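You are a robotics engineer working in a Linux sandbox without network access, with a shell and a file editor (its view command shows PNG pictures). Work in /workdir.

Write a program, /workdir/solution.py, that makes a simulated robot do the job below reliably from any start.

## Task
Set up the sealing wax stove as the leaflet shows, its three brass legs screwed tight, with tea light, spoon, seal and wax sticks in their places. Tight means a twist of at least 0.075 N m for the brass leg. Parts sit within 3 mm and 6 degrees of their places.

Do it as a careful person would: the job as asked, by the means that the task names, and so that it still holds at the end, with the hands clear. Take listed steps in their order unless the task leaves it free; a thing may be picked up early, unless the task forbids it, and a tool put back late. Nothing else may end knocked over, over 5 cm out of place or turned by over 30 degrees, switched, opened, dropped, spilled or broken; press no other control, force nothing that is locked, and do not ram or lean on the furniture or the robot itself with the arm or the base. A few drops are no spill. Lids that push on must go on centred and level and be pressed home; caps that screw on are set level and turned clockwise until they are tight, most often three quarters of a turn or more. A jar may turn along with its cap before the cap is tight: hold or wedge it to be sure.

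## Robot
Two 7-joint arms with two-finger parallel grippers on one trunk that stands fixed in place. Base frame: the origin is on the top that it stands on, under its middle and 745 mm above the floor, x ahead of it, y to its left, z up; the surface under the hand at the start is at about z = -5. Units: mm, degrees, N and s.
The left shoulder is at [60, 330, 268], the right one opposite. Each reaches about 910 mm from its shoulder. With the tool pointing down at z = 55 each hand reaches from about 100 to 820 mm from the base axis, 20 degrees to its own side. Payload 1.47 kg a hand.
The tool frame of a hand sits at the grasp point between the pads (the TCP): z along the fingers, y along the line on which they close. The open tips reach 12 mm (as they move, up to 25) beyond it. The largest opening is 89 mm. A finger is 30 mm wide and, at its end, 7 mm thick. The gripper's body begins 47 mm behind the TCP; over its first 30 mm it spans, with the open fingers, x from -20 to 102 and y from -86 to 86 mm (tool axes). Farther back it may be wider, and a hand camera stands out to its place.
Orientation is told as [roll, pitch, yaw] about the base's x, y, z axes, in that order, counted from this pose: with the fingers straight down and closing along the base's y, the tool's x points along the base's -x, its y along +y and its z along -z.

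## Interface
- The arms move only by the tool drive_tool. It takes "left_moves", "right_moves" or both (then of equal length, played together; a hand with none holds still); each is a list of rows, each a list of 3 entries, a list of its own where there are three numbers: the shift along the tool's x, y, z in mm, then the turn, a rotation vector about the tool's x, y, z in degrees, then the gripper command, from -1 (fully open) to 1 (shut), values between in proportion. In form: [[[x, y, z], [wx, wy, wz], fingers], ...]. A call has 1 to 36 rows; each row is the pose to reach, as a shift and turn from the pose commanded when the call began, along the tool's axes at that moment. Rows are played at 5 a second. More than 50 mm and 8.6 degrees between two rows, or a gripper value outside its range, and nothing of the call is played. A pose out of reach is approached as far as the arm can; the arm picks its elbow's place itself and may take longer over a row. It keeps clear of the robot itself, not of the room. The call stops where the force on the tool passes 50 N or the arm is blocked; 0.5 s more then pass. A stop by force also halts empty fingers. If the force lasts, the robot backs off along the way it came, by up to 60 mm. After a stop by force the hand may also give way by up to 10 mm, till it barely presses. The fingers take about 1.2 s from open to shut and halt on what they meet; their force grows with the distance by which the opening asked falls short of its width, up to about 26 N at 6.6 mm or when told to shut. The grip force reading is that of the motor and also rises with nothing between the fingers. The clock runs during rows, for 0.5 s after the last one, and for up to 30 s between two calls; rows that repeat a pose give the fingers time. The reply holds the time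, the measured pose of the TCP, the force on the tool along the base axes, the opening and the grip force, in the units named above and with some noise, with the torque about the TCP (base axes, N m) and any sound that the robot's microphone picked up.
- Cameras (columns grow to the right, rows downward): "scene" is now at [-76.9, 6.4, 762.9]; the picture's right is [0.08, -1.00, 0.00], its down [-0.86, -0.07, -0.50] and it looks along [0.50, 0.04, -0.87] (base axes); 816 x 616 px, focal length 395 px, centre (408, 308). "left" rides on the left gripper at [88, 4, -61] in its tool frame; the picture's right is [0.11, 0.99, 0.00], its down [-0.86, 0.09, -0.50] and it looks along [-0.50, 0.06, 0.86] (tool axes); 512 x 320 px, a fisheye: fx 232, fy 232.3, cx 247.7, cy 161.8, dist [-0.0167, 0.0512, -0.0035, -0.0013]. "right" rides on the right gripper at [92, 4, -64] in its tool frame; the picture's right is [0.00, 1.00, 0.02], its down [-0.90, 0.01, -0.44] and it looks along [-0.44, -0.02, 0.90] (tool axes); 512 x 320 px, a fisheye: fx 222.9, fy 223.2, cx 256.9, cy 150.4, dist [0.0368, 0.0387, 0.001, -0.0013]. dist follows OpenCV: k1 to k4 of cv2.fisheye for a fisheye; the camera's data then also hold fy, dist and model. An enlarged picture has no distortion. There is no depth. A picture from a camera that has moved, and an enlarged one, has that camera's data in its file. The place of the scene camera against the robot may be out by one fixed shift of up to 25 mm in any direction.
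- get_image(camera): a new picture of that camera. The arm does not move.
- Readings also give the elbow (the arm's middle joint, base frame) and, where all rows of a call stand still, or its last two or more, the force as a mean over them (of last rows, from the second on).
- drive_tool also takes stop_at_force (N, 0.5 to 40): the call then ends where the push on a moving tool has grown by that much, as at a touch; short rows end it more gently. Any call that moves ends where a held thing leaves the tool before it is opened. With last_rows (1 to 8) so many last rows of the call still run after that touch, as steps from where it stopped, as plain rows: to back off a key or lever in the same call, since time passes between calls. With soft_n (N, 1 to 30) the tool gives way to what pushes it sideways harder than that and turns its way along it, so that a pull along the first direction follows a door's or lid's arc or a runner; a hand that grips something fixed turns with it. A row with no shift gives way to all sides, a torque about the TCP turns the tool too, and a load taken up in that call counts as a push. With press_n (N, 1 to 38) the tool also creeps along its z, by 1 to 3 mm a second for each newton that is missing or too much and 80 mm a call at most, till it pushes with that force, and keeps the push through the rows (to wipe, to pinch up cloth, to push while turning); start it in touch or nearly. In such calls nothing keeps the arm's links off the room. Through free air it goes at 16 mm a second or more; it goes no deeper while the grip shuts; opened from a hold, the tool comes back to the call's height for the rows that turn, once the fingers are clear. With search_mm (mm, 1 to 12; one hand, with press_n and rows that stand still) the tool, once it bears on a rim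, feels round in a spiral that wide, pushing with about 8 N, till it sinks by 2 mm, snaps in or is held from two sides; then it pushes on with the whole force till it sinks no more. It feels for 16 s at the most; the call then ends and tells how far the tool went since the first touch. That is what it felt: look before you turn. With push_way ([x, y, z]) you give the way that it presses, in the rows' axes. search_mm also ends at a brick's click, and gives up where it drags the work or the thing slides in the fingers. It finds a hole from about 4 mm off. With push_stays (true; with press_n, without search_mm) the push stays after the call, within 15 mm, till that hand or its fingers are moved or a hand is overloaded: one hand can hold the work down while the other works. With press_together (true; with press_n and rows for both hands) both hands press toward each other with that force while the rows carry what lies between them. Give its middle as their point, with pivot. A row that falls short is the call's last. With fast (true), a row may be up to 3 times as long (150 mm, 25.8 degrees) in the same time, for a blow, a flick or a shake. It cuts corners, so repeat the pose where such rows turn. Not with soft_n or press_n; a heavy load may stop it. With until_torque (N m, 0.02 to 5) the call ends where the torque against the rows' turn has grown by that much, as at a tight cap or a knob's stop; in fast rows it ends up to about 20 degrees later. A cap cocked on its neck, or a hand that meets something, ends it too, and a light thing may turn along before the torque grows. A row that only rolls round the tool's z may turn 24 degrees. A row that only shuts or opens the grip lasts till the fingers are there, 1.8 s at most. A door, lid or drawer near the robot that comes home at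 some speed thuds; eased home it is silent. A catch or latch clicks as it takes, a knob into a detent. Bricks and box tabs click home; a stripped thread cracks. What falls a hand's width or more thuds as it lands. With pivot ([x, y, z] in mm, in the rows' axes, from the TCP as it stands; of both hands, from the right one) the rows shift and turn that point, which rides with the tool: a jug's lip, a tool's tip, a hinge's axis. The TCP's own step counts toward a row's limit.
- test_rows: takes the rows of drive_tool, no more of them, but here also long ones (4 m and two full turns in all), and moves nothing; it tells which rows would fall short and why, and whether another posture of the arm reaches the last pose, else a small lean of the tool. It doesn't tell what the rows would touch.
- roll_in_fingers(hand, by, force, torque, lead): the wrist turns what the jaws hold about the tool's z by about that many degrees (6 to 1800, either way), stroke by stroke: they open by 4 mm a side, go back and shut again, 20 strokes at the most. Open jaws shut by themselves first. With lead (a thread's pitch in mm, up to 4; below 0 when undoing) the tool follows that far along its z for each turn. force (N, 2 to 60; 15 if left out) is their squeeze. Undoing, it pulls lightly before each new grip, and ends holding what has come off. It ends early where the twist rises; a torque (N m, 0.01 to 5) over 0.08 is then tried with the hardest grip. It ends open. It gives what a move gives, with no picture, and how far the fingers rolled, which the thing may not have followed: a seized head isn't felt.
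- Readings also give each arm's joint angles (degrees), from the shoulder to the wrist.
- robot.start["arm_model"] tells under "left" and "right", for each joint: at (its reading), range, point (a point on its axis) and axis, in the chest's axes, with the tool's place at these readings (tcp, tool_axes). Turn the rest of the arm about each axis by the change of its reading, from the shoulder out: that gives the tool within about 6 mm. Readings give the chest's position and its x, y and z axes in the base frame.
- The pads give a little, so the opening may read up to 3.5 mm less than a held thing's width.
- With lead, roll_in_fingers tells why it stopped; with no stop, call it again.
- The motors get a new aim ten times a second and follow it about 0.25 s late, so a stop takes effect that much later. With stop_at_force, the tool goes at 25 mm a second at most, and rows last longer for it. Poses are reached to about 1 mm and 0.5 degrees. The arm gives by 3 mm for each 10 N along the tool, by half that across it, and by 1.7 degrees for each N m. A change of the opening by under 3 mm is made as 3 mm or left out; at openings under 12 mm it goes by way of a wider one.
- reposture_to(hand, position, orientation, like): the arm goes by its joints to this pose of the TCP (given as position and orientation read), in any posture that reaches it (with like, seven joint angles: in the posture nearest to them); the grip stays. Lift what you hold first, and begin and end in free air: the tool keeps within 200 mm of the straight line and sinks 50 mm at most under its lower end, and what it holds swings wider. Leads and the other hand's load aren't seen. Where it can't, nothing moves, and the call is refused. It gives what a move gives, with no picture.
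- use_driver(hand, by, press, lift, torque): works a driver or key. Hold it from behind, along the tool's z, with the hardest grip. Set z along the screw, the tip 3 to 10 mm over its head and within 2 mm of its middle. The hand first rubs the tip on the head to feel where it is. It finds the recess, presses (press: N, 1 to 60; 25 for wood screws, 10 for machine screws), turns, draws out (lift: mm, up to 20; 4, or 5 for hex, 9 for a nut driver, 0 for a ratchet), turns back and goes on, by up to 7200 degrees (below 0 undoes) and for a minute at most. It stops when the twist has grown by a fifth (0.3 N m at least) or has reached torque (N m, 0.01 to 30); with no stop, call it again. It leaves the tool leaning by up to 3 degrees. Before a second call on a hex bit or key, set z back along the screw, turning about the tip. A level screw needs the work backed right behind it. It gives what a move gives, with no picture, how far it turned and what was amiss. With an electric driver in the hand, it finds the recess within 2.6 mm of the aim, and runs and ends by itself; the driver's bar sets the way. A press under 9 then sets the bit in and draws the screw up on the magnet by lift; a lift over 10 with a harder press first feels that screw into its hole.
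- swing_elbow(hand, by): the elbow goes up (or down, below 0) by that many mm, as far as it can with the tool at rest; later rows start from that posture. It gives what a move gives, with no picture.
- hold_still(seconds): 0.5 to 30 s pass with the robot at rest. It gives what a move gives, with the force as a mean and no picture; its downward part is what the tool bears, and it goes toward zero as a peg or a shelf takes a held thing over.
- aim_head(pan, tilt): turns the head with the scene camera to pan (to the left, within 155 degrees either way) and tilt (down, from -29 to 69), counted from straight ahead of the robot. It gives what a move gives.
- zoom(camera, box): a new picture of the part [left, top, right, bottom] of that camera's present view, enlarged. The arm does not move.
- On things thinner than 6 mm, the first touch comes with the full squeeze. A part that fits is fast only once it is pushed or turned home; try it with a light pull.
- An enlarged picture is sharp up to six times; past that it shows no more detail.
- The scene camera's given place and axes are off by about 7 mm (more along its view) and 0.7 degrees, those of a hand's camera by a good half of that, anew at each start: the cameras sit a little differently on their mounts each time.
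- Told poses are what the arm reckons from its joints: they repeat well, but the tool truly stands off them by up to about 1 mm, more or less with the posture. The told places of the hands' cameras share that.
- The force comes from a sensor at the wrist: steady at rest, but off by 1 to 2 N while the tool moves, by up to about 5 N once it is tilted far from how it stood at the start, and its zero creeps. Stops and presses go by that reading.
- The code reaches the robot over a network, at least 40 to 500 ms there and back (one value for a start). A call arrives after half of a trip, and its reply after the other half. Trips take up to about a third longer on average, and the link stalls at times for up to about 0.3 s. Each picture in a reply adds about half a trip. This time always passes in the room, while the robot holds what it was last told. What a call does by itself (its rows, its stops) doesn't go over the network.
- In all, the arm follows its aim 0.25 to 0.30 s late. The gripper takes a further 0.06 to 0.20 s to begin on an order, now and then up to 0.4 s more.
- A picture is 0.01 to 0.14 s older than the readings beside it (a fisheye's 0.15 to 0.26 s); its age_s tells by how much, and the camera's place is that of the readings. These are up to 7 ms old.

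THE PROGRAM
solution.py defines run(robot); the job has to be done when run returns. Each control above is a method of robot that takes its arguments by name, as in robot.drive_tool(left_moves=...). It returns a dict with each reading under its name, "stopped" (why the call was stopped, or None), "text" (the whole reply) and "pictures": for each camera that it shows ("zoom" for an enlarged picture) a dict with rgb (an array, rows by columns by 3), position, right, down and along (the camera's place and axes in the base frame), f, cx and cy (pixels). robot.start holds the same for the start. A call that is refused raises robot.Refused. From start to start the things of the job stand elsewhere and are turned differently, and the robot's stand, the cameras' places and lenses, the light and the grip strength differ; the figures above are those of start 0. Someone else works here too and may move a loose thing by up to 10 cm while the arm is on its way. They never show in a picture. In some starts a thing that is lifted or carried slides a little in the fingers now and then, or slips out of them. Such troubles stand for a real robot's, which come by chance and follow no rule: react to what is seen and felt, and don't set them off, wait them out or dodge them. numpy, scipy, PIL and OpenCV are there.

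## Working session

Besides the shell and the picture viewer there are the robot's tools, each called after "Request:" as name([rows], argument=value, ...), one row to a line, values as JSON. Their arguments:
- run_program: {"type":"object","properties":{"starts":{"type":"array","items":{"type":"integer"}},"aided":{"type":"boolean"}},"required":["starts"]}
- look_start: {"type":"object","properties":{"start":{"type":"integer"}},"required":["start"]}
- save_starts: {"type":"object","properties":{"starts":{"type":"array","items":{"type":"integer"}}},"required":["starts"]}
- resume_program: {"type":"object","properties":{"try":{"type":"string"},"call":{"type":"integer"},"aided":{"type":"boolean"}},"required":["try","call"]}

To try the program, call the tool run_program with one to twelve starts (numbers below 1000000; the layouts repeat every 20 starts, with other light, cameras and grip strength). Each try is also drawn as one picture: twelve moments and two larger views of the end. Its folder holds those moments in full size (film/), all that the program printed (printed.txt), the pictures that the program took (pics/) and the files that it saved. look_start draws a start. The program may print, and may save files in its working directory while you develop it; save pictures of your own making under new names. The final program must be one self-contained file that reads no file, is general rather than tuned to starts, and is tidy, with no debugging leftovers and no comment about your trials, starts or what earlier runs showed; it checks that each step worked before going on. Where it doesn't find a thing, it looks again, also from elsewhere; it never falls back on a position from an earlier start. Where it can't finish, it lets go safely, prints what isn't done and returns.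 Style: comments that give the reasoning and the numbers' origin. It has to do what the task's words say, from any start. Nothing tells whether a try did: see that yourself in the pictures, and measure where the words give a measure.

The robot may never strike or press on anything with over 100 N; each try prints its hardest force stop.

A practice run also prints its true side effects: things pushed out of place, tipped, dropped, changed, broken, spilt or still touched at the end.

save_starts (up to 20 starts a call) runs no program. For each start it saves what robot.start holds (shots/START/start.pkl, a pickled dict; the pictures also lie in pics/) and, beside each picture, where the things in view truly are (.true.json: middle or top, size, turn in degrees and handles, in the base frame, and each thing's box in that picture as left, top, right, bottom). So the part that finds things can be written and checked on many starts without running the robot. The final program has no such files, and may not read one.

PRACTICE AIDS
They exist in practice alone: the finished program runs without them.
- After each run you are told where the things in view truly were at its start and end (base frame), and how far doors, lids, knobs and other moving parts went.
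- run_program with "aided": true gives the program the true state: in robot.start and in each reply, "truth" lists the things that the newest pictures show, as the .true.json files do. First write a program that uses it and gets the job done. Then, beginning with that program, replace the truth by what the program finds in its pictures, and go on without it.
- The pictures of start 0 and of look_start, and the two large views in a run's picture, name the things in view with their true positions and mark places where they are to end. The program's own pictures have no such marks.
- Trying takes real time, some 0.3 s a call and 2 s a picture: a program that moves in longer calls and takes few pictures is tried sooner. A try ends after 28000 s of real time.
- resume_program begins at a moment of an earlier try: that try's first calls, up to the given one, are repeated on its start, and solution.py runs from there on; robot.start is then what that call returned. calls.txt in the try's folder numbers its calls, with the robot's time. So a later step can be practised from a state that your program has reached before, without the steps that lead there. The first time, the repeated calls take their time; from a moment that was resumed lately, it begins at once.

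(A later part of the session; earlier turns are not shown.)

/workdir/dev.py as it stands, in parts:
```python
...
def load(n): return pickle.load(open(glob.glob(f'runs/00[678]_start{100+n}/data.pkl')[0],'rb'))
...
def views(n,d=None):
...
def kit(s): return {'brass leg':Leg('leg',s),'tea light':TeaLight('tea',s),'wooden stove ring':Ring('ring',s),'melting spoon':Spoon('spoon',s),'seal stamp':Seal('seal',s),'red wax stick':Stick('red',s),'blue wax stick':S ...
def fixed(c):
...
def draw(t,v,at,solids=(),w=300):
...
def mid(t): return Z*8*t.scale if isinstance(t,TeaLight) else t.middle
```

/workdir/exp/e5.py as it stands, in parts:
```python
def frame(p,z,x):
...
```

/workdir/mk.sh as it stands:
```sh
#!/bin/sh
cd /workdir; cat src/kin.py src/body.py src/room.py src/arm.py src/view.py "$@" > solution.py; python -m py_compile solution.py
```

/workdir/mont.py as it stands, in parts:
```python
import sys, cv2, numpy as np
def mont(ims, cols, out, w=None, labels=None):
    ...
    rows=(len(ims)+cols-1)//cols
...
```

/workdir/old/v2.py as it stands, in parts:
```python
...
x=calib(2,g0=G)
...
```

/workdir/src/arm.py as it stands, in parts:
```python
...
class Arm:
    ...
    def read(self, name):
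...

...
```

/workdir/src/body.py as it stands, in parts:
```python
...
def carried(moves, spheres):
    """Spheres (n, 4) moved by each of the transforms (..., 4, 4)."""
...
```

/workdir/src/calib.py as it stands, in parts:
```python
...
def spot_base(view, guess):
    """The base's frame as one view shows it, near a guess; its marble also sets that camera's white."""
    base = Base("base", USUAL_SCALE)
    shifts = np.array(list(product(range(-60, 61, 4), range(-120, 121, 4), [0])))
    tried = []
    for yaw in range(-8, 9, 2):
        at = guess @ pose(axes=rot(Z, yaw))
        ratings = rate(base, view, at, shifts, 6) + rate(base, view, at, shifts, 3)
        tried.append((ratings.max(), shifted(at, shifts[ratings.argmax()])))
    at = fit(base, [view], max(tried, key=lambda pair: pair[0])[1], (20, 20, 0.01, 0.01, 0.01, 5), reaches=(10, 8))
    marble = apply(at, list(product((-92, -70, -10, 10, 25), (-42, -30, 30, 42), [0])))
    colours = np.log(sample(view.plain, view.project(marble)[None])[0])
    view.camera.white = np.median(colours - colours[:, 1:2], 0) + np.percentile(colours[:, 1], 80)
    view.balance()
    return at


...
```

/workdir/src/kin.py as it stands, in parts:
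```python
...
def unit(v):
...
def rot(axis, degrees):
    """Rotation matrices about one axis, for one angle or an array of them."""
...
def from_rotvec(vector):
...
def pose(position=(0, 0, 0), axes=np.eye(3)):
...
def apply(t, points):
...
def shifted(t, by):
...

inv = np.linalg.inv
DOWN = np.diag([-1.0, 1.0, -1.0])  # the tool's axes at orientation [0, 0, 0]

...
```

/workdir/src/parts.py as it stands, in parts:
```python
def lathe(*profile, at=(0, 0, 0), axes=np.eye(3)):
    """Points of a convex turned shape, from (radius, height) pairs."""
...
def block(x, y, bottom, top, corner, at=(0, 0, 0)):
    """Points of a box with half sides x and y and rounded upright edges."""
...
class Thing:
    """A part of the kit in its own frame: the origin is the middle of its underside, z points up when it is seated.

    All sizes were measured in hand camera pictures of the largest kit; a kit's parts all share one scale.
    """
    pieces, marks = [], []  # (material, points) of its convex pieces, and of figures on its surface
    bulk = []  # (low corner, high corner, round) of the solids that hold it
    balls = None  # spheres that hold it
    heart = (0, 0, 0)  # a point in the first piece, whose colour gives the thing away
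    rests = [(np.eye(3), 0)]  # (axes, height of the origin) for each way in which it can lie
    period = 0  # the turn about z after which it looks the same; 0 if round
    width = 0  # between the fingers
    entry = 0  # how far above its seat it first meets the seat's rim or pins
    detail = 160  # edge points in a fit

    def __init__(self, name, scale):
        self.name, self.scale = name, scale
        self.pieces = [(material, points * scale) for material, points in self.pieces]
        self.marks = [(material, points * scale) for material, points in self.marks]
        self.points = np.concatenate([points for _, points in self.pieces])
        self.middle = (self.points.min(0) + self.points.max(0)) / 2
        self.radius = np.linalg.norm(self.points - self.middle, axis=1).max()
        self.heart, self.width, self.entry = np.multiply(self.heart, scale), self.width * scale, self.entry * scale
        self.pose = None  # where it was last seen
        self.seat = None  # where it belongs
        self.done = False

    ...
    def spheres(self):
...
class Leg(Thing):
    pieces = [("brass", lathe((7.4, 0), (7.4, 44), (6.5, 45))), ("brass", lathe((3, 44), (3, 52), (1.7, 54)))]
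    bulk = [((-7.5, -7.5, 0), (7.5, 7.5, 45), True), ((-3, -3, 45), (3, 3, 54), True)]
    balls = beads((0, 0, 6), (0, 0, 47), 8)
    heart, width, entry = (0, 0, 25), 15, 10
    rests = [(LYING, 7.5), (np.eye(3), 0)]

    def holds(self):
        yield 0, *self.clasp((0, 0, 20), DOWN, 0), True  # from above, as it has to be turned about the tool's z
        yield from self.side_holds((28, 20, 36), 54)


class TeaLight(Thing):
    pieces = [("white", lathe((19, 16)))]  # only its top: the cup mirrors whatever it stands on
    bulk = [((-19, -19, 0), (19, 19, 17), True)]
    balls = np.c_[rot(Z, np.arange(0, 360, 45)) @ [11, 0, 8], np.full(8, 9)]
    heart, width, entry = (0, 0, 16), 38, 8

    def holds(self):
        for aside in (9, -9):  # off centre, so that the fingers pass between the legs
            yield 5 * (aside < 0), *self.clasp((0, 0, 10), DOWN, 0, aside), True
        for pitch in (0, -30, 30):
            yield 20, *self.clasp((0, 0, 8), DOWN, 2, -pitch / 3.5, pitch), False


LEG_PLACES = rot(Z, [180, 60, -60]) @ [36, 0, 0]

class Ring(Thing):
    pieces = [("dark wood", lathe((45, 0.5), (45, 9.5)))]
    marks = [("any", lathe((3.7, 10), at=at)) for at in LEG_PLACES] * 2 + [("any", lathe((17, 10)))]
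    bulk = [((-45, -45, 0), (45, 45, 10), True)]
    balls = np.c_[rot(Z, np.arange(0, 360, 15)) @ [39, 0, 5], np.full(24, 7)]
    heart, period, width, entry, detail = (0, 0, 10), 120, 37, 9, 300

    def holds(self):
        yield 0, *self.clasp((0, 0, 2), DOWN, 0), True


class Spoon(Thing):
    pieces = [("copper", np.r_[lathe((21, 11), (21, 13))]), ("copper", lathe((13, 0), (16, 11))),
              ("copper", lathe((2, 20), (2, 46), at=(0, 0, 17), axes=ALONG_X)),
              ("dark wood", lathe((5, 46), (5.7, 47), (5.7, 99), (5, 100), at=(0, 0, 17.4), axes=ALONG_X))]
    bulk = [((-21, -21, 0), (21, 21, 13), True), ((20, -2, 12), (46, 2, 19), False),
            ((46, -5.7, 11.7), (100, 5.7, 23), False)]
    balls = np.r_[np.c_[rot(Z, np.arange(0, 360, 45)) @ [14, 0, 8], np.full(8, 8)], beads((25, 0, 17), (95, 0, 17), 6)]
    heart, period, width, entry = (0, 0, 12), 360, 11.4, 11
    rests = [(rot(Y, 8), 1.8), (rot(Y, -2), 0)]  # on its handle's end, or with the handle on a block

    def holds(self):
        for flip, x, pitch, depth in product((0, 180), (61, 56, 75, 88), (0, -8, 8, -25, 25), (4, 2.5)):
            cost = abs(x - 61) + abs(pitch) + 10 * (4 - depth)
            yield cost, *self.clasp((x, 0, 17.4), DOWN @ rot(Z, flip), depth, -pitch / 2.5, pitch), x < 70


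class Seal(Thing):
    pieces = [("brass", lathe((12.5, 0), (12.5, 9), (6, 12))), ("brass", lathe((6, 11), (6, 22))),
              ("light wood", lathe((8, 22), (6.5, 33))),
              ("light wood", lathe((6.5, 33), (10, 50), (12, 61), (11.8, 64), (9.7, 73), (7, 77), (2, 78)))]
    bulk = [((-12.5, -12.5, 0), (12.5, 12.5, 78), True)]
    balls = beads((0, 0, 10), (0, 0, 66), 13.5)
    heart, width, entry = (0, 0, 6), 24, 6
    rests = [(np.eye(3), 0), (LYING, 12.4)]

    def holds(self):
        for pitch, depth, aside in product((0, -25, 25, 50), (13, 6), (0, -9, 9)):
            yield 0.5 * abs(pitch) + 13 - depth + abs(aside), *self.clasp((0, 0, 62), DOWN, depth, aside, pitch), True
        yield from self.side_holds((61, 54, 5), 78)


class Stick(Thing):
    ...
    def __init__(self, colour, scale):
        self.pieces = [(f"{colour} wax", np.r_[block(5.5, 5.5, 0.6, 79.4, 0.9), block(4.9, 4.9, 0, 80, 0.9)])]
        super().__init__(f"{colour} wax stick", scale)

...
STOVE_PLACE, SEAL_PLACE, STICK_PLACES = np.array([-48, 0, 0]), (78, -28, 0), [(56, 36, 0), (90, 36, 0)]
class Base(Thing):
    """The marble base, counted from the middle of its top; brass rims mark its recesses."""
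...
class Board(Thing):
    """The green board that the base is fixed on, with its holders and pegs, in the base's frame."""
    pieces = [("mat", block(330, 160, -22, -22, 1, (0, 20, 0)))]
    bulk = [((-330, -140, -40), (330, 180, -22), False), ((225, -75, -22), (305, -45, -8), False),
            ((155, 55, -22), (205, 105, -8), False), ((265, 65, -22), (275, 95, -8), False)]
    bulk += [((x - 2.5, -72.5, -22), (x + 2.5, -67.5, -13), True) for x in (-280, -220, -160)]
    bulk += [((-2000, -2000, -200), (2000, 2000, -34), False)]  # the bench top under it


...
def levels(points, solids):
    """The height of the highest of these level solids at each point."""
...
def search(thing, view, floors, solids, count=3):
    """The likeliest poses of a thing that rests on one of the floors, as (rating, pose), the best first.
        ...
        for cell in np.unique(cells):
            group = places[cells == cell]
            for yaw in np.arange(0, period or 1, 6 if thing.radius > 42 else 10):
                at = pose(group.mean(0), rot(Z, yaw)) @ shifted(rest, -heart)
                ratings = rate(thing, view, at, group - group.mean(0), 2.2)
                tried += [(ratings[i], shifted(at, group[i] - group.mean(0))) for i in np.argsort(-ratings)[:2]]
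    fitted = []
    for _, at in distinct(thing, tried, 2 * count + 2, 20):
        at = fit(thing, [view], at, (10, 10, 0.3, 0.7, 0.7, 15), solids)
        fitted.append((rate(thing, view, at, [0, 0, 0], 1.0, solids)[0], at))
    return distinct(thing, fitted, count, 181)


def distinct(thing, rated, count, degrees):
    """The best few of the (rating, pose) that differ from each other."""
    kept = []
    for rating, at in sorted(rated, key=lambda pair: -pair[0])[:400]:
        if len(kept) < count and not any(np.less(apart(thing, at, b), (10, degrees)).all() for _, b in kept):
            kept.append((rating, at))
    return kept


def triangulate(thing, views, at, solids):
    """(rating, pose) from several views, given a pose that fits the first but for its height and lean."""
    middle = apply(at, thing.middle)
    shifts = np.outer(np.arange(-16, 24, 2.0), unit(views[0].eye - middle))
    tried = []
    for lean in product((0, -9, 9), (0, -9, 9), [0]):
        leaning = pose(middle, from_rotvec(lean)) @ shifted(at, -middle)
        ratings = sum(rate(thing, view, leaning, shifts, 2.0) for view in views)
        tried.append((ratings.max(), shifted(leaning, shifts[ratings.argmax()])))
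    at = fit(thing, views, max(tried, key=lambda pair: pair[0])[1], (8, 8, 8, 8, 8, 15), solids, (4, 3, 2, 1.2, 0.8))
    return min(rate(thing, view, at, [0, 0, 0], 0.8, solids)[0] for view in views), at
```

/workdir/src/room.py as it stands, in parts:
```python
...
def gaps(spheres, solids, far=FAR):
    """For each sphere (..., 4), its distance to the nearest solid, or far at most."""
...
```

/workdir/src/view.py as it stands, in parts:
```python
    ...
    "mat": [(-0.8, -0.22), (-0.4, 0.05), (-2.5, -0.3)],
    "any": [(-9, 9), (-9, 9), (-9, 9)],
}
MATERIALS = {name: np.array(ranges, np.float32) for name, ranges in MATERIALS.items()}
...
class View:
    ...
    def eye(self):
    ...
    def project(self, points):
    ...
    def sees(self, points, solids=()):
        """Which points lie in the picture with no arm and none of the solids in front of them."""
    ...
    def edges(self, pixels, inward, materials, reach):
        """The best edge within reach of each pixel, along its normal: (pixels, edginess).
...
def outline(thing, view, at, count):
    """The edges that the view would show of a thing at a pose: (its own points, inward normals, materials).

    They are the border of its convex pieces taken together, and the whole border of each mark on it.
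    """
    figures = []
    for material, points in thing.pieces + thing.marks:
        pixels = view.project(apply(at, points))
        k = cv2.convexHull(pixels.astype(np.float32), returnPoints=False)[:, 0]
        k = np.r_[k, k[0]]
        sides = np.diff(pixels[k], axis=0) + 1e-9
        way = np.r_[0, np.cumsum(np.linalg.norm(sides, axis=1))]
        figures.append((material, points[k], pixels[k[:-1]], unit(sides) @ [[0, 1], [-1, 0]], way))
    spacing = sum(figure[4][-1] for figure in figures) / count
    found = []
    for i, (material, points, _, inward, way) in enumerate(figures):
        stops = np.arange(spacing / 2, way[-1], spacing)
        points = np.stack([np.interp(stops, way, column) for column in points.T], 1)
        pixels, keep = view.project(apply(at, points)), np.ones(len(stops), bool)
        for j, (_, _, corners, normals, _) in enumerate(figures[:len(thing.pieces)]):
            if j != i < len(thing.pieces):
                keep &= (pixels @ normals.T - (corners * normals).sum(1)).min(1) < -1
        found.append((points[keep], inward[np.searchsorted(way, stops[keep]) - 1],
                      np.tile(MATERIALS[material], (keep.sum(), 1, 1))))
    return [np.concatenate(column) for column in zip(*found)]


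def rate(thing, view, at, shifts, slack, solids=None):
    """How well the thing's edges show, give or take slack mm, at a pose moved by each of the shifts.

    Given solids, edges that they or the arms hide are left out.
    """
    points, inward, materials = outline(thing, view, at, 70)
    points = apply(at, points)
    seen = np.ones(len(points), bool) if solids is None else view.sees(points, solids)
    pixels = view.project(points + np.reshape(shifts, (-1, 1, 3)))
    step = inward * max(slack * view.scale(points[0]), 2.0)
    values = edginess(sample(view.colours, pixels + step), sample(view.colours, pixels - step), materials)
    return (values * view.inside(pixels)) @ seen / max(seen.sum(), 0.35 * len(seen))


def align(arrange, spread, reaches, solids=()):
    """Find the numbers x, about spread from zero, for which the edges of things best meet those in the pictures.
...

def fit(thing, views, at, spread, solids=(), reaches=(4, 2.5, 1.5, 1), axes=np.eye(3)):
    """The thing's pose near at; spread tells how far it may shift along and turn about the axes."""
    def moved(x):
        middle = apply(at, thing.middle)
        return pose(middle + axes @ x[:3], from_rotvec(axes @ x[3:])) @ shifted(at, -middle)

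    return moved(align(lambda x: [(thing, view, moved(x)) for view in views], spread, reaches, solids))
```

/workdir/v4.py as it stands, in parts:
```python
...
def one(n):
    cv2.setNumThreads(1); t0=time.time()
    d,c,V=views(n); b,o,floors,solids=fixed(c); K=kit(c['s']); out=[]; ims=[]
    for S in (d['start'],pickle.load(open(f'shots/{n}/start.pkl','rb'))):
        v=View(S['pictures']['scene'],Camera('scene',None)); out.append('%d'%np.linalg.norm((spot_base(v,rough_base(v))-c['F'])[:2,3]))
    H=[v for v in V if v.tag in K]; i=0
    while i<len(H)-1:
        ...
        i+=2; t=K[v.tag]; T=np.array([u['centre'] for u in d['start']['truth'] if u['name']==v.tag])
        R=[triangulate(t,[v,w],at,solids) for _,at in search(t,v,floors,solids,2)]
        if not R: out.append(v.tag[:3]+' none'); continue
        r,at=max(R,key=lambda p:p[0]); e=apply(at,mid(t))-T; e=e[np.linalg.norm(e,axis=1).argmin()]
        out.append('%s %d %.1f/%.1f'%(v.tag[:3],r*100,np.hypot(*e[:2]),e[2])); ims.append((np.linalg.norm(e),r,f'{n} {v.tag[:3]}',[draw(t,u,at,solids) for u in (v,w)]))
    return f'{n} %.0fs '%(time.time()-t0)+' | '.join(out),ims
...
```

View /workdir/pics/m.png

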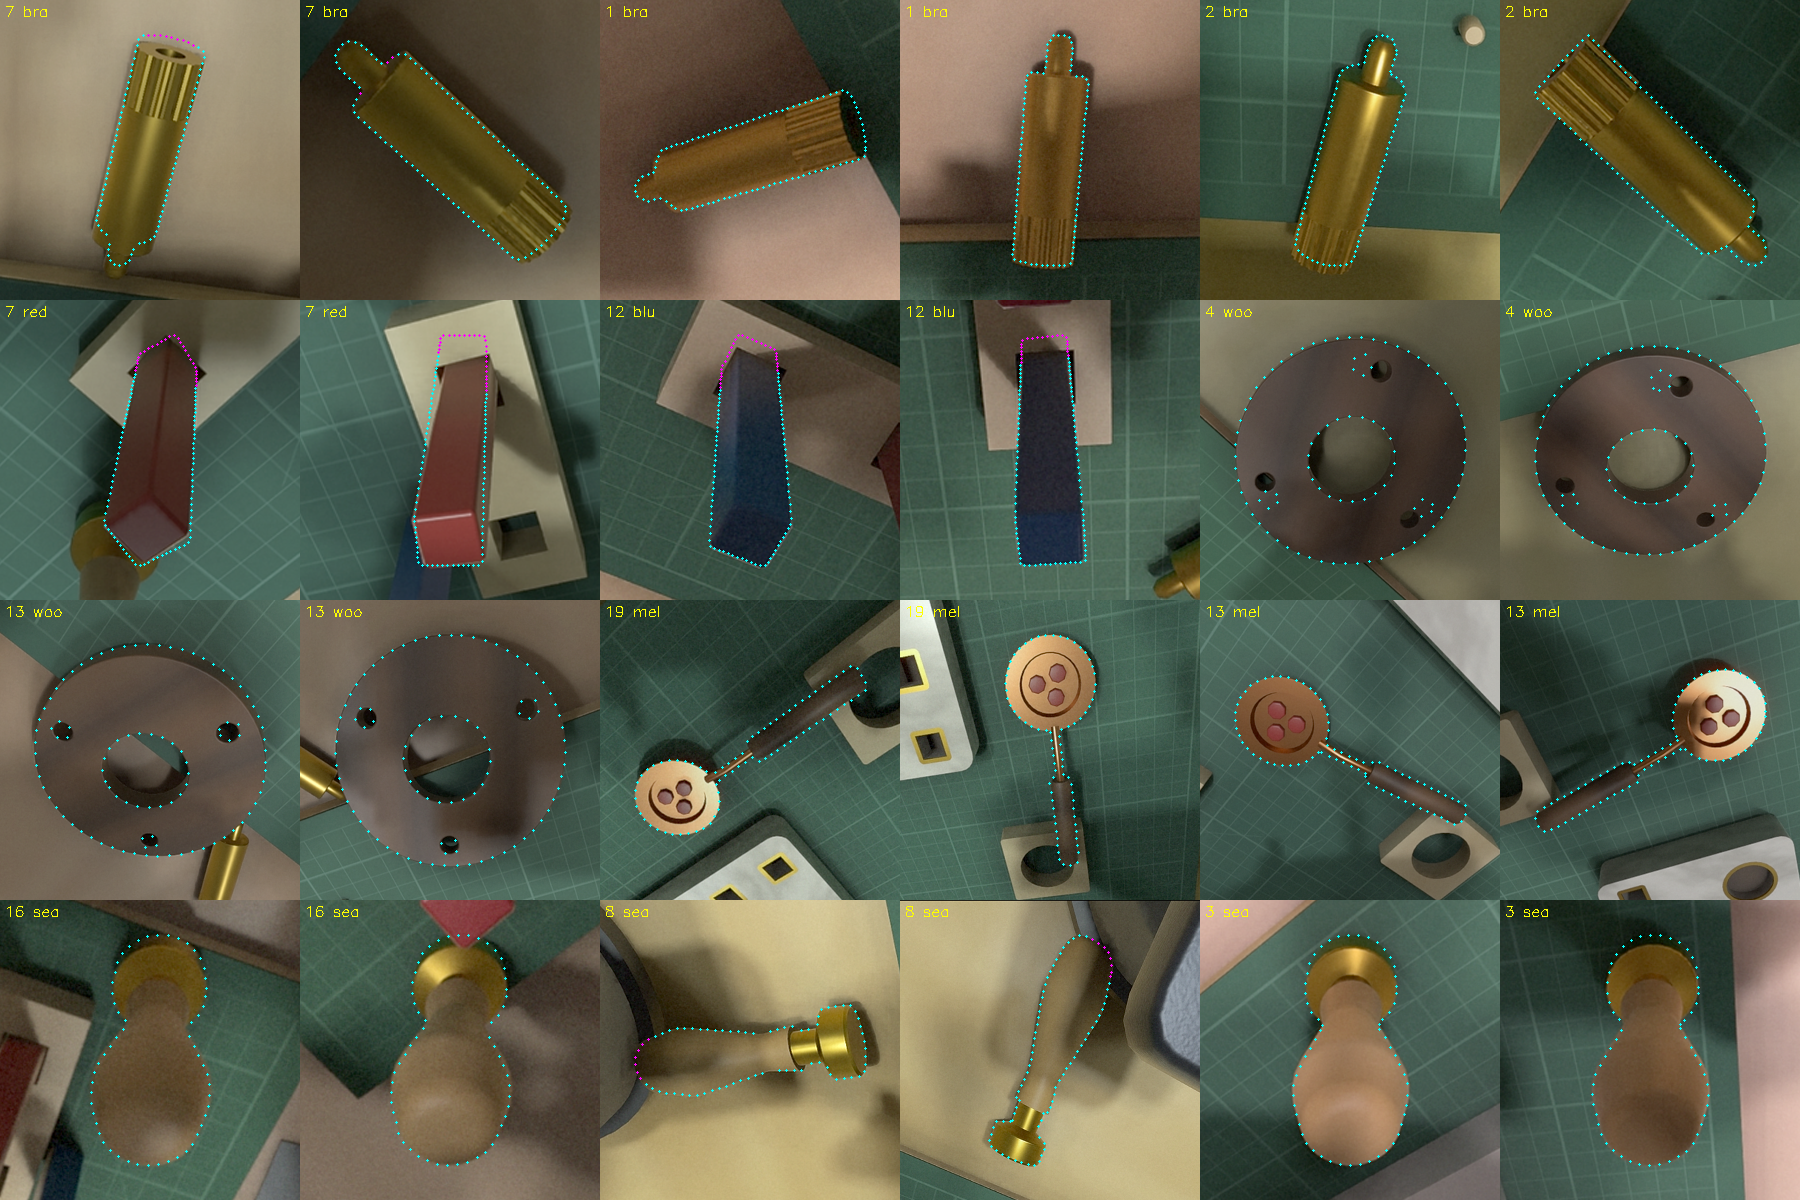

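```bash
cd /workdir && python - <<'E'
p='src/parts.py'; s=open(p).read()
i=s.index('def triangulate')
s=s[:i]+'''def rating_of(thing, views, at, solids, slack=0.8):
    return np.mean([rate(thing, view, at, [0, 0, 0], slack, solids)[0] for view in views])


def best_fit(thing, views, starts, spread, solids, axes=np.eye(3)):
    """(rating, pose) of the best fit from several starts, also tried turned about the thing's own axis."""
    def fitted(at):
        at = fit(thing, views, at, spread, solids, (4, 3, 2, 1.2, 0.8), axes)
        return rating_of(thing, views, at, solids), at

    best = max(map(fitted, starts), key=first)
    if thing.period in (90, 120) and spread[5] > 5:
        turned = [best[1] @ pose(axes=axes) for axes in rot(Z, np.arange(6, thing.period - 5, 3))]
        turned.sort(key=lambda at: -rating_of(thing, views, at, solids, 1.2))
        best = max([best, fitted(turned[0]), fitted(turned[2])], key=first)
    return best


def triangulate(thing, views, at, floors, solids):
    """(rating, pose) from several views, given a pose that fits the first but for its height and lean."""
    middle = apply(at, thing.middle)
    shifts = np.outer(np.arange(-16, 24, 1.5), unit(views[0].eye - middle))
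    tried = []
    for lean in product((0, -9, 9), (0, -9, 9), [0]):
        leaning = pose(middle, from_rotvec(lean)) @ shifted(at, -middle)
        ratings = sum(rate(thing, view, leaning, shifts, 1.5) for view in views)
        tried.append((ratings.max(), shifted(leaning, shifts[ratings.argmax()])))
    starts = [at] + [start for _, start in sorted(tried, key=first)[-3:]]
    rating, at = best_fit(thing, views, starts, (8, 8, 8, 8, 8, 15), solids)
    # The floor's height is known better than two views tell it.
    points = apply(at, thing.underside)
    above = (points[:, 2] - levels(points, floors)).min()
    if abs(above) < 2.5:
        at = fit(thing, views, shifted(at, -above * Z), (3, 3, 0.01, 0.3, 0.3, 3), solids, (1.5, 1))
    return rating, at
'''
s=s.replace('''        at = fit(thing, [view], at, (10, 10, 0.3, 0.7, 0.7, 15), solids)
        fitted.append((rate(thing, view, at, [0, 0, 0], 1.0, solids)[0], at))
''','''        for doubt, spread in ((0, (10, 10, 0.1, 0.3, 0.3, 15)), (0.06, (10, 10, 1, 6, 6, 15))):  # flat, or leaning
            at = fit(thing, [view], at, spread, solids, (5, 3, 2, 1))
            if gaps(carried(at, thing.spheres()) * [1, 1, 1, 0], solids).min() > -1:
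                fitted.append((rating_of(thing, [view], at, solids, 1.0) - doubt, at))
''')
s=s.replace('sorted(rated, key=lambda pair: -pair[0])','sorted(rated, key=first, reverse=True)')
s=s.replace('''marks = [("any", lathe((3.7, 10), at=at)) for at in LEG_PLACES] * 2 + [("any", lathe((17, 10)))]''','''holes = [("dark wood", lathe((3.6, 10), at=at)) for at in LEG_PLACES] * 2 + [("dark wood", lathe((17, 10)))]''')
s=s.replace("pieces, marks = [], []  # (material, points) of its convex pieces, and of figures on its surface","pieces, marks, holes = [], [], []  # (material, points) of its convex pieces, and of figures on its surface")
s=s.replace('''        self.pieces = [(material, points * scale) for material, points in self.pieces]
        self.marks = [(material, points * scale) for material, points in self.marks]
        self.points = np.concatenate([points for _, points in self.pieces])
''','''        self.pieces, self.marks, self.holes = ([(material, points * scale) for material, points in figures]
                                               for figures in (self.pieces, self.marks, self.holes))
        self.points = np.concatenate([points for _, points in self.pieces] + [self.unseen * scale])
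''').replace("thing.underside","thing.points")
s=s.replace("    bulk = []  #","    unseen = np.zeros((0, 3))  # more points of its shape, which give no reliable edge\n    bulk = []  #")
s=s.replace('''lathe((19, 16)))]  # only its top: the cup mirrors whatever it stands on''','''lathe((19, 16)))]
    unseen = lathe((19, 0))  # the cup mirrors whatever it stands on''')
open(p,'w').write(s)
p='src/view.py'; s=open(p).read()
s=s.replace('''    "any": [(-9, 9), (-9, 9), (-9, 9)],\n''','').replace("in thing.pieces + thing.marks:","in thing.pieces + thing.marks + thing.holes:")
s=s.replace('''        found.append((points[keep], inward[np''','''        sign = 1 if i < len(figures) - len(thing.holes) else -1
        found.append((points[keep], sign * inward[np''').replace("of each mark on it","of each mark and hole")
s=s.replace("outline(thing, view, at, 70)","outline(thing, view, at, 70 if np.size(shifts) > 3 else thing.detail)")
open(p,'w').write(s)
p='src/kin.py'; s=open(p).read()
s=s.replace("inv = np.linalg.inv\n","def first(items):\n    return items[0]\n\n\ninv = np.linalg.inv\n"); open(p,'w').write(s)
E
sed -i 's/key=lambda pair: pair\[0\]/key=first/' src/calib.py
sed -i 's/triangulate(t,\[v,w\],at,solids)/triangulate(t,[v,w],at,floors,solids)/; s/\[draw(t,u,at,solids) for u in (v,w)\]))/[draw(t,u,at,solids) for u in (v,w)],e,at,[resid(t,u,at,solids) for u in (v,w)]))/' v4.py
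cat >> dev.py <<'E'
def resid(t,v,at,solids):
    p,n,m=outline(t,v,at,300); w=apply(at,p); px=v.project(w); k=v.f/((w-v.eye)@v.pose[:3,2])
    e,val=v.edges(px,n,m,1.2*k.mean()); ok=(val>.3)&v.sees(w,solids)
    return np.c_[p/t.scale,-((e-px)*n).sum(1)/k][ok]
E
cat > v6.py <<'E'
from dev import *
A=pickle.load(open('pics/fits.pkl','rb'))
for k,f,bins in (('bra',lambda p:p[:,2],[0,.1,12,30,43.9,45.01,51.9,53.9,55]),('red',lambda p:p[:,2],[0,.7,20,40,60,79.3,81]),('blu',lambda p:p[:,2],[0,.7,20,40,60,79.3,81]),('tea',lambda p:p[:,2],[0,20]),('woo',lambda p:np.hypot(p[:,0],p[:,1])+(p[:,2]<1),[0,20,34,38,41,45.5,50]),('sea',lambda p:p[:,2],[0,.1,9.1,21.9,23,33,42,49,51,60,62,65,72,74,77.1,80]),('mel',lambda p:p[:,0],[-22,-10,10,21.5,30,45.9,47,98.9,101])):
    B=[a for a in A if a[2].endswith(k)]; R=np.concatenate([r for a in B for r in a[6]]); i=np.digitize(f(R),bins)
    E=np.array([a[4] for a in B]); print(k,'z %.2f+-%.2f'%(E[:,2].mean(),E[:,2].std()),'worst',[(a[2],round(float(a[0]),1)) for a in sorted(B,key=first)[-2:]],'low',[(a[2],int(100*a[1])) for a in sorted(B,key=lambda a:a[1])[:3]],'tilt',np.percentile([np.degrees(np.arccos(a[5][2,2])) for a in B],[10,50,75,90]))
    print('    ',' '.join('%g:%.2f'%(bins[j-1],np.median(R[i==j,3])) for j in range(1,len(bins)) if (i==j).any()))
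E
python v4.py > /dev/null; python v6.py
```

```text
bra z -0.09+-0.83 worst [('2 bra', 2.1), ('7 bra', 5.3)] low [('19 bra', 58), ('7 bra', 68), ('2 bra', 72)] tilt [88.76 89.89 90.55 91.33]
     0:-0.09 0.1:0.00 12:-0.13 30:-0.15 43.9:-0.09 45.01:-0.16 51.9:-0.12 53.9:-0.18
red z 2.93+-10.93 worst [('13 red', 19.4), ('5 red', 28.4)] low [('1 red', 27), ('5 red', 28), ('13 red', 43)] tilt [0.09 0.37 1.73 3.26]
     0:-0.10 0.7:-0.06 20:-0.12 40:-0.09 60:-0.10 79.3:-0.26
blu z 2.25+-4.73 worst [('3 blu', 14.0), ('10 blu', 14.2)] low [('10 blu', 23), ('3 blu', 52), ('7 blu', 61)] tilt [0.16 0.32 0.45 0.47]
     0:0.01 0.7:-0.08 20:-0.09 40:-0.10 60:-0.15 79.3:-0.35
tea z 0.41+-0.29 worst [('12 tea', 1.4), ('4 tea', 2.3)] low [('4 tea', 66), ('12 tea', 75), ('9 tea', 76)] tilt [0.19 0.6  0.72 1.11]
     0:-0.02
woo z -0.15+-0.45 worst [('12 woo', 1.2), ('5 woo', 1.2)] low [('5 woo', 35), ('4 woo', 42), ('13 woo', 45)] tilt [0.2  0.5  0.64 7.47]
     0:-0.07 20:-0.95 34:-0.12 38:0.53 41:-0.03 45.5:-0.55
sea z 0.11+-0.39 worst [('19 sea', 1.3), ('4 sea', 2.0)] low [('8 sea', 50), ('17 sea', 59), ('0 sea', 60)] tilt [0.08 0.26 0.34 0.38]
     0:-0.65 0.1:-0.07 9.1:0.10 21.9:0.35 23:-0.00 33:0.05 42:0.06 49:0.11 51:0.28 60:0.26 62:0.20 65:0.23 72:0.47 74:0.63
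mel z 0.54+-1.04 worst [('19 mel', 1.9), ('11 mel', 2.5)] low [('19 mel', 56), ('6 mel', 62), ('0 mel', 64)] tilt [0.95 7.94 8.55 8.87]
     -22:-0.07 -10:-0.06 10:-0.07 21.5:-0.53 30:-0.54 45.9:-0.35 47:-0.17 98.9:-0.34
```

```bash
cd /workdir && python - <<'E'
p='src/parts.py'; s=open(p).read()
s=s.replace('lathe((7.4, 0), (7.4, 44), (6.5, 45))), ("brass", lathe((3, 44), (3, 52), (1.7, 54)))','lathe((7.4, 0), (7.25, 44), (6.4, 45))), ("brass", lathe((2.85, 44), (2.85, 52), (1.6, 54)))')
s=s.replace("block(5.5, 5.5, 0.6, 79.4, 0.9), block(4.9, 4.9, 0, 80, 0.9)","block(5.45, 5.45, 0.9, 79, 1), block(4.6, 4.6, 0, 79.8, 1)")
s=s.replace("[36, 0, 0]","[35, 0, 0]").replace("lathe((3.6, 10)","lathe((3.8, 10)").replace("(45, 0.5), (45, 9.5)","(45, 1.2), (45, 9.3)")
s=s.replace("lathe((12.5, 0), (12.5, 9), (6, 12))","lathe((12.5, 0.8), (12.5, 9), (6, 12))").replace("(8, 22), (6.5, 33))","(8.1, 21.5), (6.5, 33))").replace("(10, 50), (12, 61), (11.8, 64), (9.7, 73), (7, 77), (2, 78)","(10.1, 50), (12.2, 61), (12, 64), (10, 73), (7.6, 77), (3, 78)")
s=s.replace("lathe((2, 20), (2, 46)","lathe((1.7, 20), (1.7, 46)").replace("(5, 46), (5.7, 47), (5.7, 99), (5, 100)","(4.6, 46), (5.5, 47), (5.5, 99), (4.6, 100)").replace("360, 11.4, 11","360, 11, 11")
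s=s.replace('''False), ((225, -75, -22), (305, -45, -8), False),
            ((155''','''False),
            ((155''').replace('''    bulk += [((x - 2.5''','''    bulk += [((225, y, -22), (305, y + 8.5, -8), False) for y in (-75, -53.5)]
    bulk += [((a, -75, -22), (b, -45, -8), False) for a, b in ((225, 236.5), (249.5, 280.5), (293.5, 305))]
    bulk += [((x - 2.5''')
open(p,'w').write(s)
E
cat > v7.py <<'E'
from dev import *
R=[]
for n in range(0,20,2):
    d,c,V=views(n); b,o,floors,solids=fixed(c)
    for v in V:
        if v.tag=='base' and v.cam!='scene':
            at=fit(b,[v],c['F'],(1,1,1,.01,.01,.01),solids,(1.5,1))
            row=[]
            for m in b.marks:
                t=Base('',c['s']); t.pieces=[]; t.marks=[m]; t.detail=60
                row.append((inv(at)@fit(t,[v],at,(2,2,.001,.001,.001,.001),solids,(1.5,1)))[:2,3])
            R.append(row)
print(np.median(R,0).T, np.std(R,0).T)
d,c,V=views(7); b,o,floors,solids=fixed(c); t=Leg('',c['s'])
v,w=[v for v in V if v.tag=='brass leg'][2:4]
print([u['centre'] for u in d['start']['truth'] if u['name']=='brass leg'],[f.frame[2,3]+f.half[2] for f in floors])
for r,at in search(t,v,floors,solids,2): print(r,apply(at,t.middle),at[:3,2]); r,at=triangulate(t,[v,w],at,floors,solids); print(r,apply(at,t.middle),at[:3,2])
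for r,at in search(t,w,floors,solids,2): print(r,apply(at,t.middle),at[:3,2])
E
python v7.py; python v4.py > /dev/null; python v6.py
```

```text
[[ 0.01  0.    0.02  0.02 -0.22 -0.1  -0.07]
 [ 0.    0.    0.02  0.02 -0.04  0.   -0.05]] [[0.17 0.09 0.26 0.09 0.12 0.14 0.15]
 [0.33 0.17 0.33 0.1  0.15 0.15 0.19]]
[[306.0, 204.0, 18.0], [181.0, 174.0, 6.0], [243.0, -4.0, 18.0]] [np.float64(10.568619829623165), np.float64(-0.7833940628778038), np.float64(31.380765362800346)]
0.8220943450927735 [181.93 174.32   6.3 ] [ 1.   -0.05 -0.  ]
0.690414146400789 [181.25 174.62   1.92] [ 1.   -0.05 -0.02]
0.48756910759106015 [178.3  172.95  24.41] [ 0.08 -0.09  0.99]
0.414608622728444 [182.44 173.98   9.92] [ 0.35 -0.11  0.93]
0.8518088049922429 [181.85 173.07   6.32] [ 1.   -0.05 -0.  ]
0.3787727712470794 [191.72 171.31   6.31] [-0.95  0.31  0.  ]
bra z -0.06+-0.68 worst [('4 bra', 1.9), ('7 bra', 4.1)] low [('19 bra', 57), ('7 bra', 69), ('2 bra', 73)] tilt [88.61 89.54 90.45 91.09]
     0:-0.06 0.1:0.02 12:-0.08 30:-0.06 43.9:-0.06 45.01:-0.04 51.9:-0.05 53.9:-0.17
red z 0.03+-0.37 worst [('5 red', 1.7), ('4 red', 1.9)] low [('7 red', 42), ('11 red', 65), ('1 red', 65)] tilt [0.16 0.35 0.43 0.52]
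     0.7:-0.01 20:-0.08 40:-0.06 60:-0.11
blu z 0.03+-0.38 worst [('4 blu', 1.3), ('18 blu', 1.7)] low [('4 blu', 62), ('10 blu', 63), ('9 blu', 66)] tilt [0.05 0.23 0.49 0.85]
     0.7:0.00 20:-0.07 40:-0.06 60:-0.11
tea z 0.41+-0.29 worst [('12 tea', 1.4), ('4 tea', 2.3)] low [('4 tea', 66), ('12 tea', 75), ('9 tea', 76)] tilt [0.19 0.6  0.72 1.11]
     0:-0.02
woo z -0.58+-0.39 worst [('14 woo', 1.4), ('12 woo', 1.5)] low [('5 woo', 36), ('4 woo', 43), ('13 woo', 49)] tilt [0.33 0.63 0.81 8.47]
     0:-0.11 20:-0.03 34:-0.11 38:-0.17 41:0.11
sea z -0.25+-0.42 worst [('19 sea', 1.3), ('4 sea', 2.1)] low [('8 sea', 49), ('0 sea', 62), ('7 sea', 63)] tilt [0.07 0.12 0.22 0.28]
     0.1:-0.12 9.1:0.09 21.9:-0.24 23:-0.02 33:-0.12 42:-0.15 49:-0.12 51:-0.01 60:0.04 62:0.15 65:0.17 72:0.41 74:0.67
mel z 0.39+-0.88 worst [('16 mel', 2.1), ('11 mel', 2.1)] low [('19 mel', 57), ('6 mel', 63), ('0 mel', 66)] tilt [1.12 7.76 8.35 8.52]
     -22:-0.08 -10:-0.08 10:-0.09 21.5:-0.29 30:-0.31 45.9:-0.19 47:-0.01 98.9:-0.17
```

```bash
cd /workdir && python - <<'E'
p='src/view.py'; s=open(p).read()
i=s.index('def fit(')
s=s[:i]+'''def fit(thing, views, at, spread, solids=(), reaches=(4, 2.5, 1.5, 1), axes=np.eye(3)):
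    """The thing's pose near at; spread tells how far it may shift along and turn about the axes.

    An arm stands a little off its told pose, differently in each posture, so each of several views may stray.
    """
    def moved(x):
        middle = apply(at, thing.middle)
        return pose(middle + axes @ x[:3], from_rotvec(axes @ x[3:6])) @ shifted(at, -middle)

    def arrange(x):
        return [(thing, view, shifted(moved(x), view.told[:3, :2] @ stray))
                for view, stray in zip(views, x[6:].reshape(-1, 2))]

    strays = [0.4 if len(views) > 1 else 0.001] * 2 * len(views)
    return moved(align(arrange, list(spread) + strays, reaches, solids))
'''
open(p,'w').write(s)
p='src/parts.py'; s=open(p).read()
s=s.replace("    bulk = [((-45, -45","    unseen = lathe((44, 0), (44, 10), (17, 0), (30, 0))\n    bulk = [((-45, -45").replace("    bulk = [((-12.5, -12.5","    unseen = lathe((12, 0))\n    bulk = [((-12.5, -12.5").replace("(10, 73), (7.6, 77), (3, 78)","(10.2, 73), (8.2, 77), (4, 78.4)")
open(p,'w').write(s)
E
cat > v7.py <<'E'
from dev import *
d,c,V=views(2,pickle.load(open('runs/012_start102/data.pkl','rb'))); b,o,floors,solids=fixed(c); s=c['s']
W=[v for v in V if v.tag=='tea light']; t=TeaLight('',s)
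at=fit(t,W,pose([471,-45,10.7]),(3,3,3,.1,.1,.1)); print(at[:3,3],c['F'][2,3]-22*s)
t.marks=[('white',lathe((19,0))*s)]
ims=[draw(t,v,at,w=450) for v in W]
d,c,V=views(2,pickle.load(open('runs/011_start102/data.pkl','rb')))
t.pieces=[('brass',lathe((22.25,0))*s)]; t.marks=[]; v=V[-3]; at=fit(t,[v],c['F']@pose(STOVE_PLACE*s),(3,3,3,.1,.1,.1)); t.marks=[('brass',lathe((19.7,-8))*s),('brass',lathe((19.7,0))*s)]; ims.append(draw(t,v,at,w=450))
d,c,V=views(2,pickle.load(open('runs/012_start102/data.pkl','rb')))
t.pieces=[('brass',lathe((15.55,0))*s)]; t.marks=[]; v=V[-2]; at=fit(t,[v],c['F']@pose(np.array(SEAL_PLACE)*s),(3,3,3,.1,.1,.1)); t.marks=[('brass',lathe((13.2,-6))*s),('brass',lathe((13.2,0))*s)]; ims.append(draw(t,v,at,w=450))
mont(ims,4,'pics/m.png')
E
python v7.py; python v4.py > /dev/null; python v6.py | grep -v '^ '; python v2.py
```

```text
[471.2  -44.97  10.4 ] 10.57626986892744
bra z -0.01+-0.43 worst [('15 bra', 1.3), ('4 bra', 1.9)] low [('19 bra', 57), ('1 bra', 70), ('7 bra', 74)] tilt [88.8  89.75 90.51 91.39]
red z 0.02+-0.37 worst [('3 red', 1.2), ('5 red', 1.6)] low [('7 red', 39), ('11 red', 64), ('15 red', 65)] tilt [0.11 0.27 0.34 0.53]
blu z 0.02+-0.38 worst [('18 blu', 1.2), ('4 blu', 1.3)] low [('4 blu', 62), ('10 blu', 63), ('9 blu', 64)] tilt [0.06 0.2  0.33 0.69]
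tea z 0.29+-0.25 worst [('12 tea', 1.5), ('4 tea', 1.9)] low [('4 tea', 68), ('12 tea', 75), ('9 tea', 77)] tilt [0.11 0.37 0.46 0.58]
woo z 0.30+-0.37 worst [('11 woo', 1.0), ('5 woo', 1.1)] low [('5 woo', 35), ('4 woo', 44), ('13 woo', 47)] tilt [0.1  0.41 0.52 8.21]
sea z 0.29+-0.37 worst [('19 sea', 1.4), ('4 sea', 1.9)] low [('8 sea', 50), ('7 sea', 60), ('12 sea', 61)] tilt [0.06 0.12 0.17 0.34]
mel z 0.28+-0.90 worst [('16 mel', 1.9), ('19 mel', 2.0)] low [('19 mel', 56), ('6 mel', 63), ('0 mel', 65)] tilt [0.87 7.97 8.25 8.43]
0 24s bra 84 83 70X 70(10) | tea 72 26X | woo 55 12X | mel 75 | sea 80 31X | red 87 26X | blu 80
1 12s bra 85 80 79X 68(5) | tea 81 35X | woo 60 9X | mel 78 11X | sea 80 35X | red 80 | blu 80 7X
2 34s bra 86 84 84 69X | tea 79 37X | woo 64 8X | mel 72 | sea 68 23X | red 68 15X | blu 82 12X
3 15s bra 86 85 82 67X | tea 81 40X | woo 58 9X | mel 71 | sea 81 28X | red 78 | blu 80 21X
4 15s bra 85 83 80 73(14) | tea 61X 33X | woo 36(8) 9X | mel 67 | sea 80 34X | red 81 | blu 75 15X
5 13s bra 88 88 83 65X | tea 80 30X | woo 42(6) 10X | mel 78 69X | sea 75 47X | red 85 22X | blu 78 12X
6 21s bra 87 87 82 50X | tea 80 31X | woo 64 9X | mel 82X 70 | sea 84 30X | red 86 | blu 67
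7 15s bra 86 85 82 71X | tea 80 33X | woo 63 8X | mel 74 | sea 75 39X | red 70 | blu 78 37(10)
8 12s bra 86 85 83 68X | tea 74 42X | woo 5X 4X | mel 66(5) 27X | sea 71 27X | red 78 16X | blu 81 20(14)
9 18s bra 81 79 79 45(13) | tea 81 36X | woo 58 8X | mel 72(6) | sea 66 28X | red 83 | blu 81 16X
10 16s bra 89 87 85 81X | tea 80 33X | woo 59 7X | mel 78 | sea 70 25X | red 84 20X | blu 81 25X
11 15s bra 85 81 78 69X | tea 80 30X | woo 60 7X | mel 68(7) | sea 78 24X | red 85 19X | blu 79 12X
12 14s bra 85 41X 39X 39(9) | tea 67 39X | woo 62 6X | mel 78 | sea 78 22X | red 79 18X | blu 78
13 20s bra 85 81(3) 79 57(9) | tea 80 34X | woo 9X 7X | mel 74 40X | sea 76 26X | red 85 18X | blu 82
14 18s bra 85 84 82 72X | tea 80 29X | woo 59 8X | mel 74 | sea 71 40X | red 89 20X | blu 81 14X
15 14s bra 87 85 84 66X | tea 81 50X | woo 62 5X | mel 74 | sea 69 22X | red 89 17X | blu 78 8X
16 18s bra 84(4) 81 51X 48(13) | tea 81 60X | woo 59 11X | mel 73 | sea 29X 25X | red 86 | blu 84 10X
17 13s bra 83 82 75 58X | tea 80 62X | woo 56 9X | mel 76 | sea 71 23X | red 68 | blu 71 13X
18 17s bra 82 80 78 50(12) | tea 81 42X | woo 65 10X | mel 76 | sea 73 23X | red 84 | blu 77 7X
19 15s bra 81 80 75 64X | tea 80 33X | woo 60 | mel 66 | sea 80 25X | red 81 21X | blu 79
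```

View /workdir/pics/m.png

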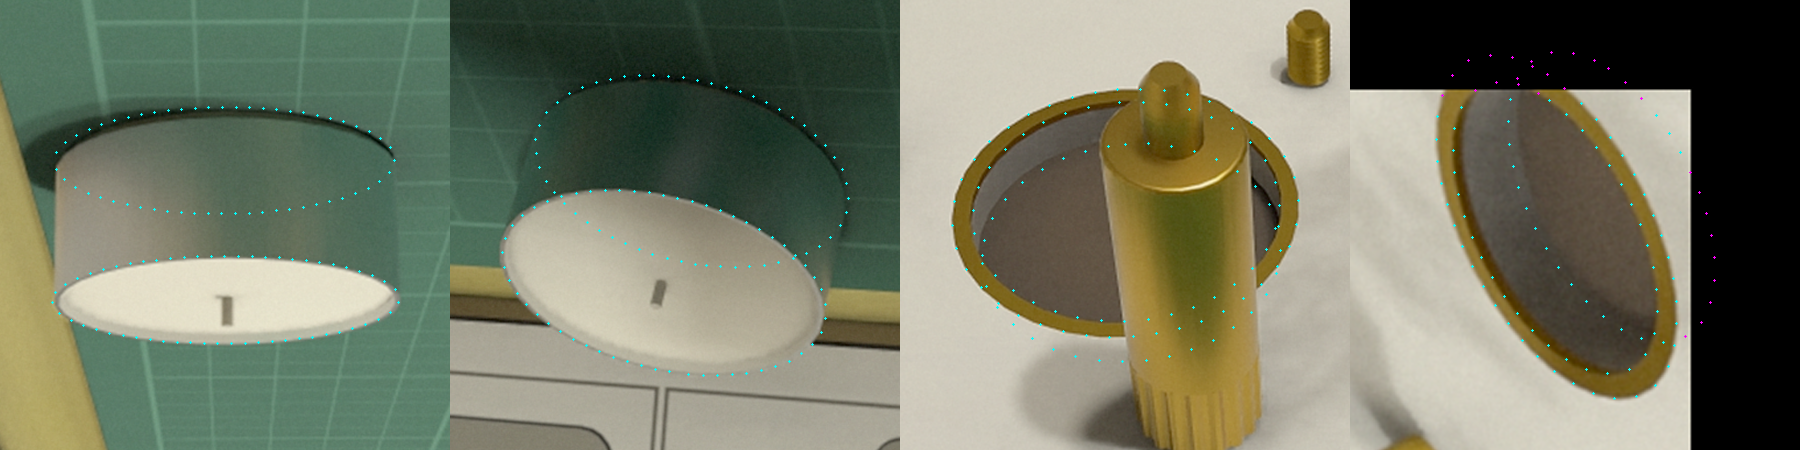

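```bash
cd /workdir && python - <<'E'
p='src/parts.py'; s=open(p).read()
s=s.replace("if gaps(carried(at, thing.spheres()) * [1, 1, 1, 0], solids).min() > -1:","if gaps(carried(shifted(at, 8 * Z), thing.spheres()) * [1, 1, 1, 0], solids).min() > -3:").replace("(0, 0, 6), 24, 6","(0, 0, 6), 24, 7")
open(p,'w').write(s)
E
cat > v7.py <<'E'
from dev import *
ims=[];L=[]
for n,name in [a.split(':') for a in sys.argv[1:]]:
    d,c,V=views(int(n)); b,o,floors,solids=fixed(c); k,t=next((k,t) for k,t in kit(c['s']).items() if k.startswith(name))
    A=[(r,at,v) for v in V if v.tag=='tile' for r,at in search(t,v,floors,solids,3 if name=='bra' else 1)]
    T=[u['centre'] for u in d['start']['truth'] if u['name']==k]
    for r,at in distinct(t,[a[:2] for a in A],4 if name=='bra' else 2,181):
        e=np.linalg.norm(apply(at,mid(t))-T,axis=1).min()
        if e>4 and r>.55 or name=='woo' and r>.2: ims.append(draw(t,next(a[2] for a in A if a[1] is at),at,solids,250)); L.append(f'{n} {r:.2f} {e:.0f} {apply(inv(c["F"]),at[:3,3])[:2].round()}')
mont(ims,6,'pics/m.png',None,L)
E
python v7.py 1:bra 10:bra 0:bra 7:bra 12:bra 6:mel 5:mel 4:tea 17:tea 16:tea 8:woo 13:woo
```

```text
(no output)
```

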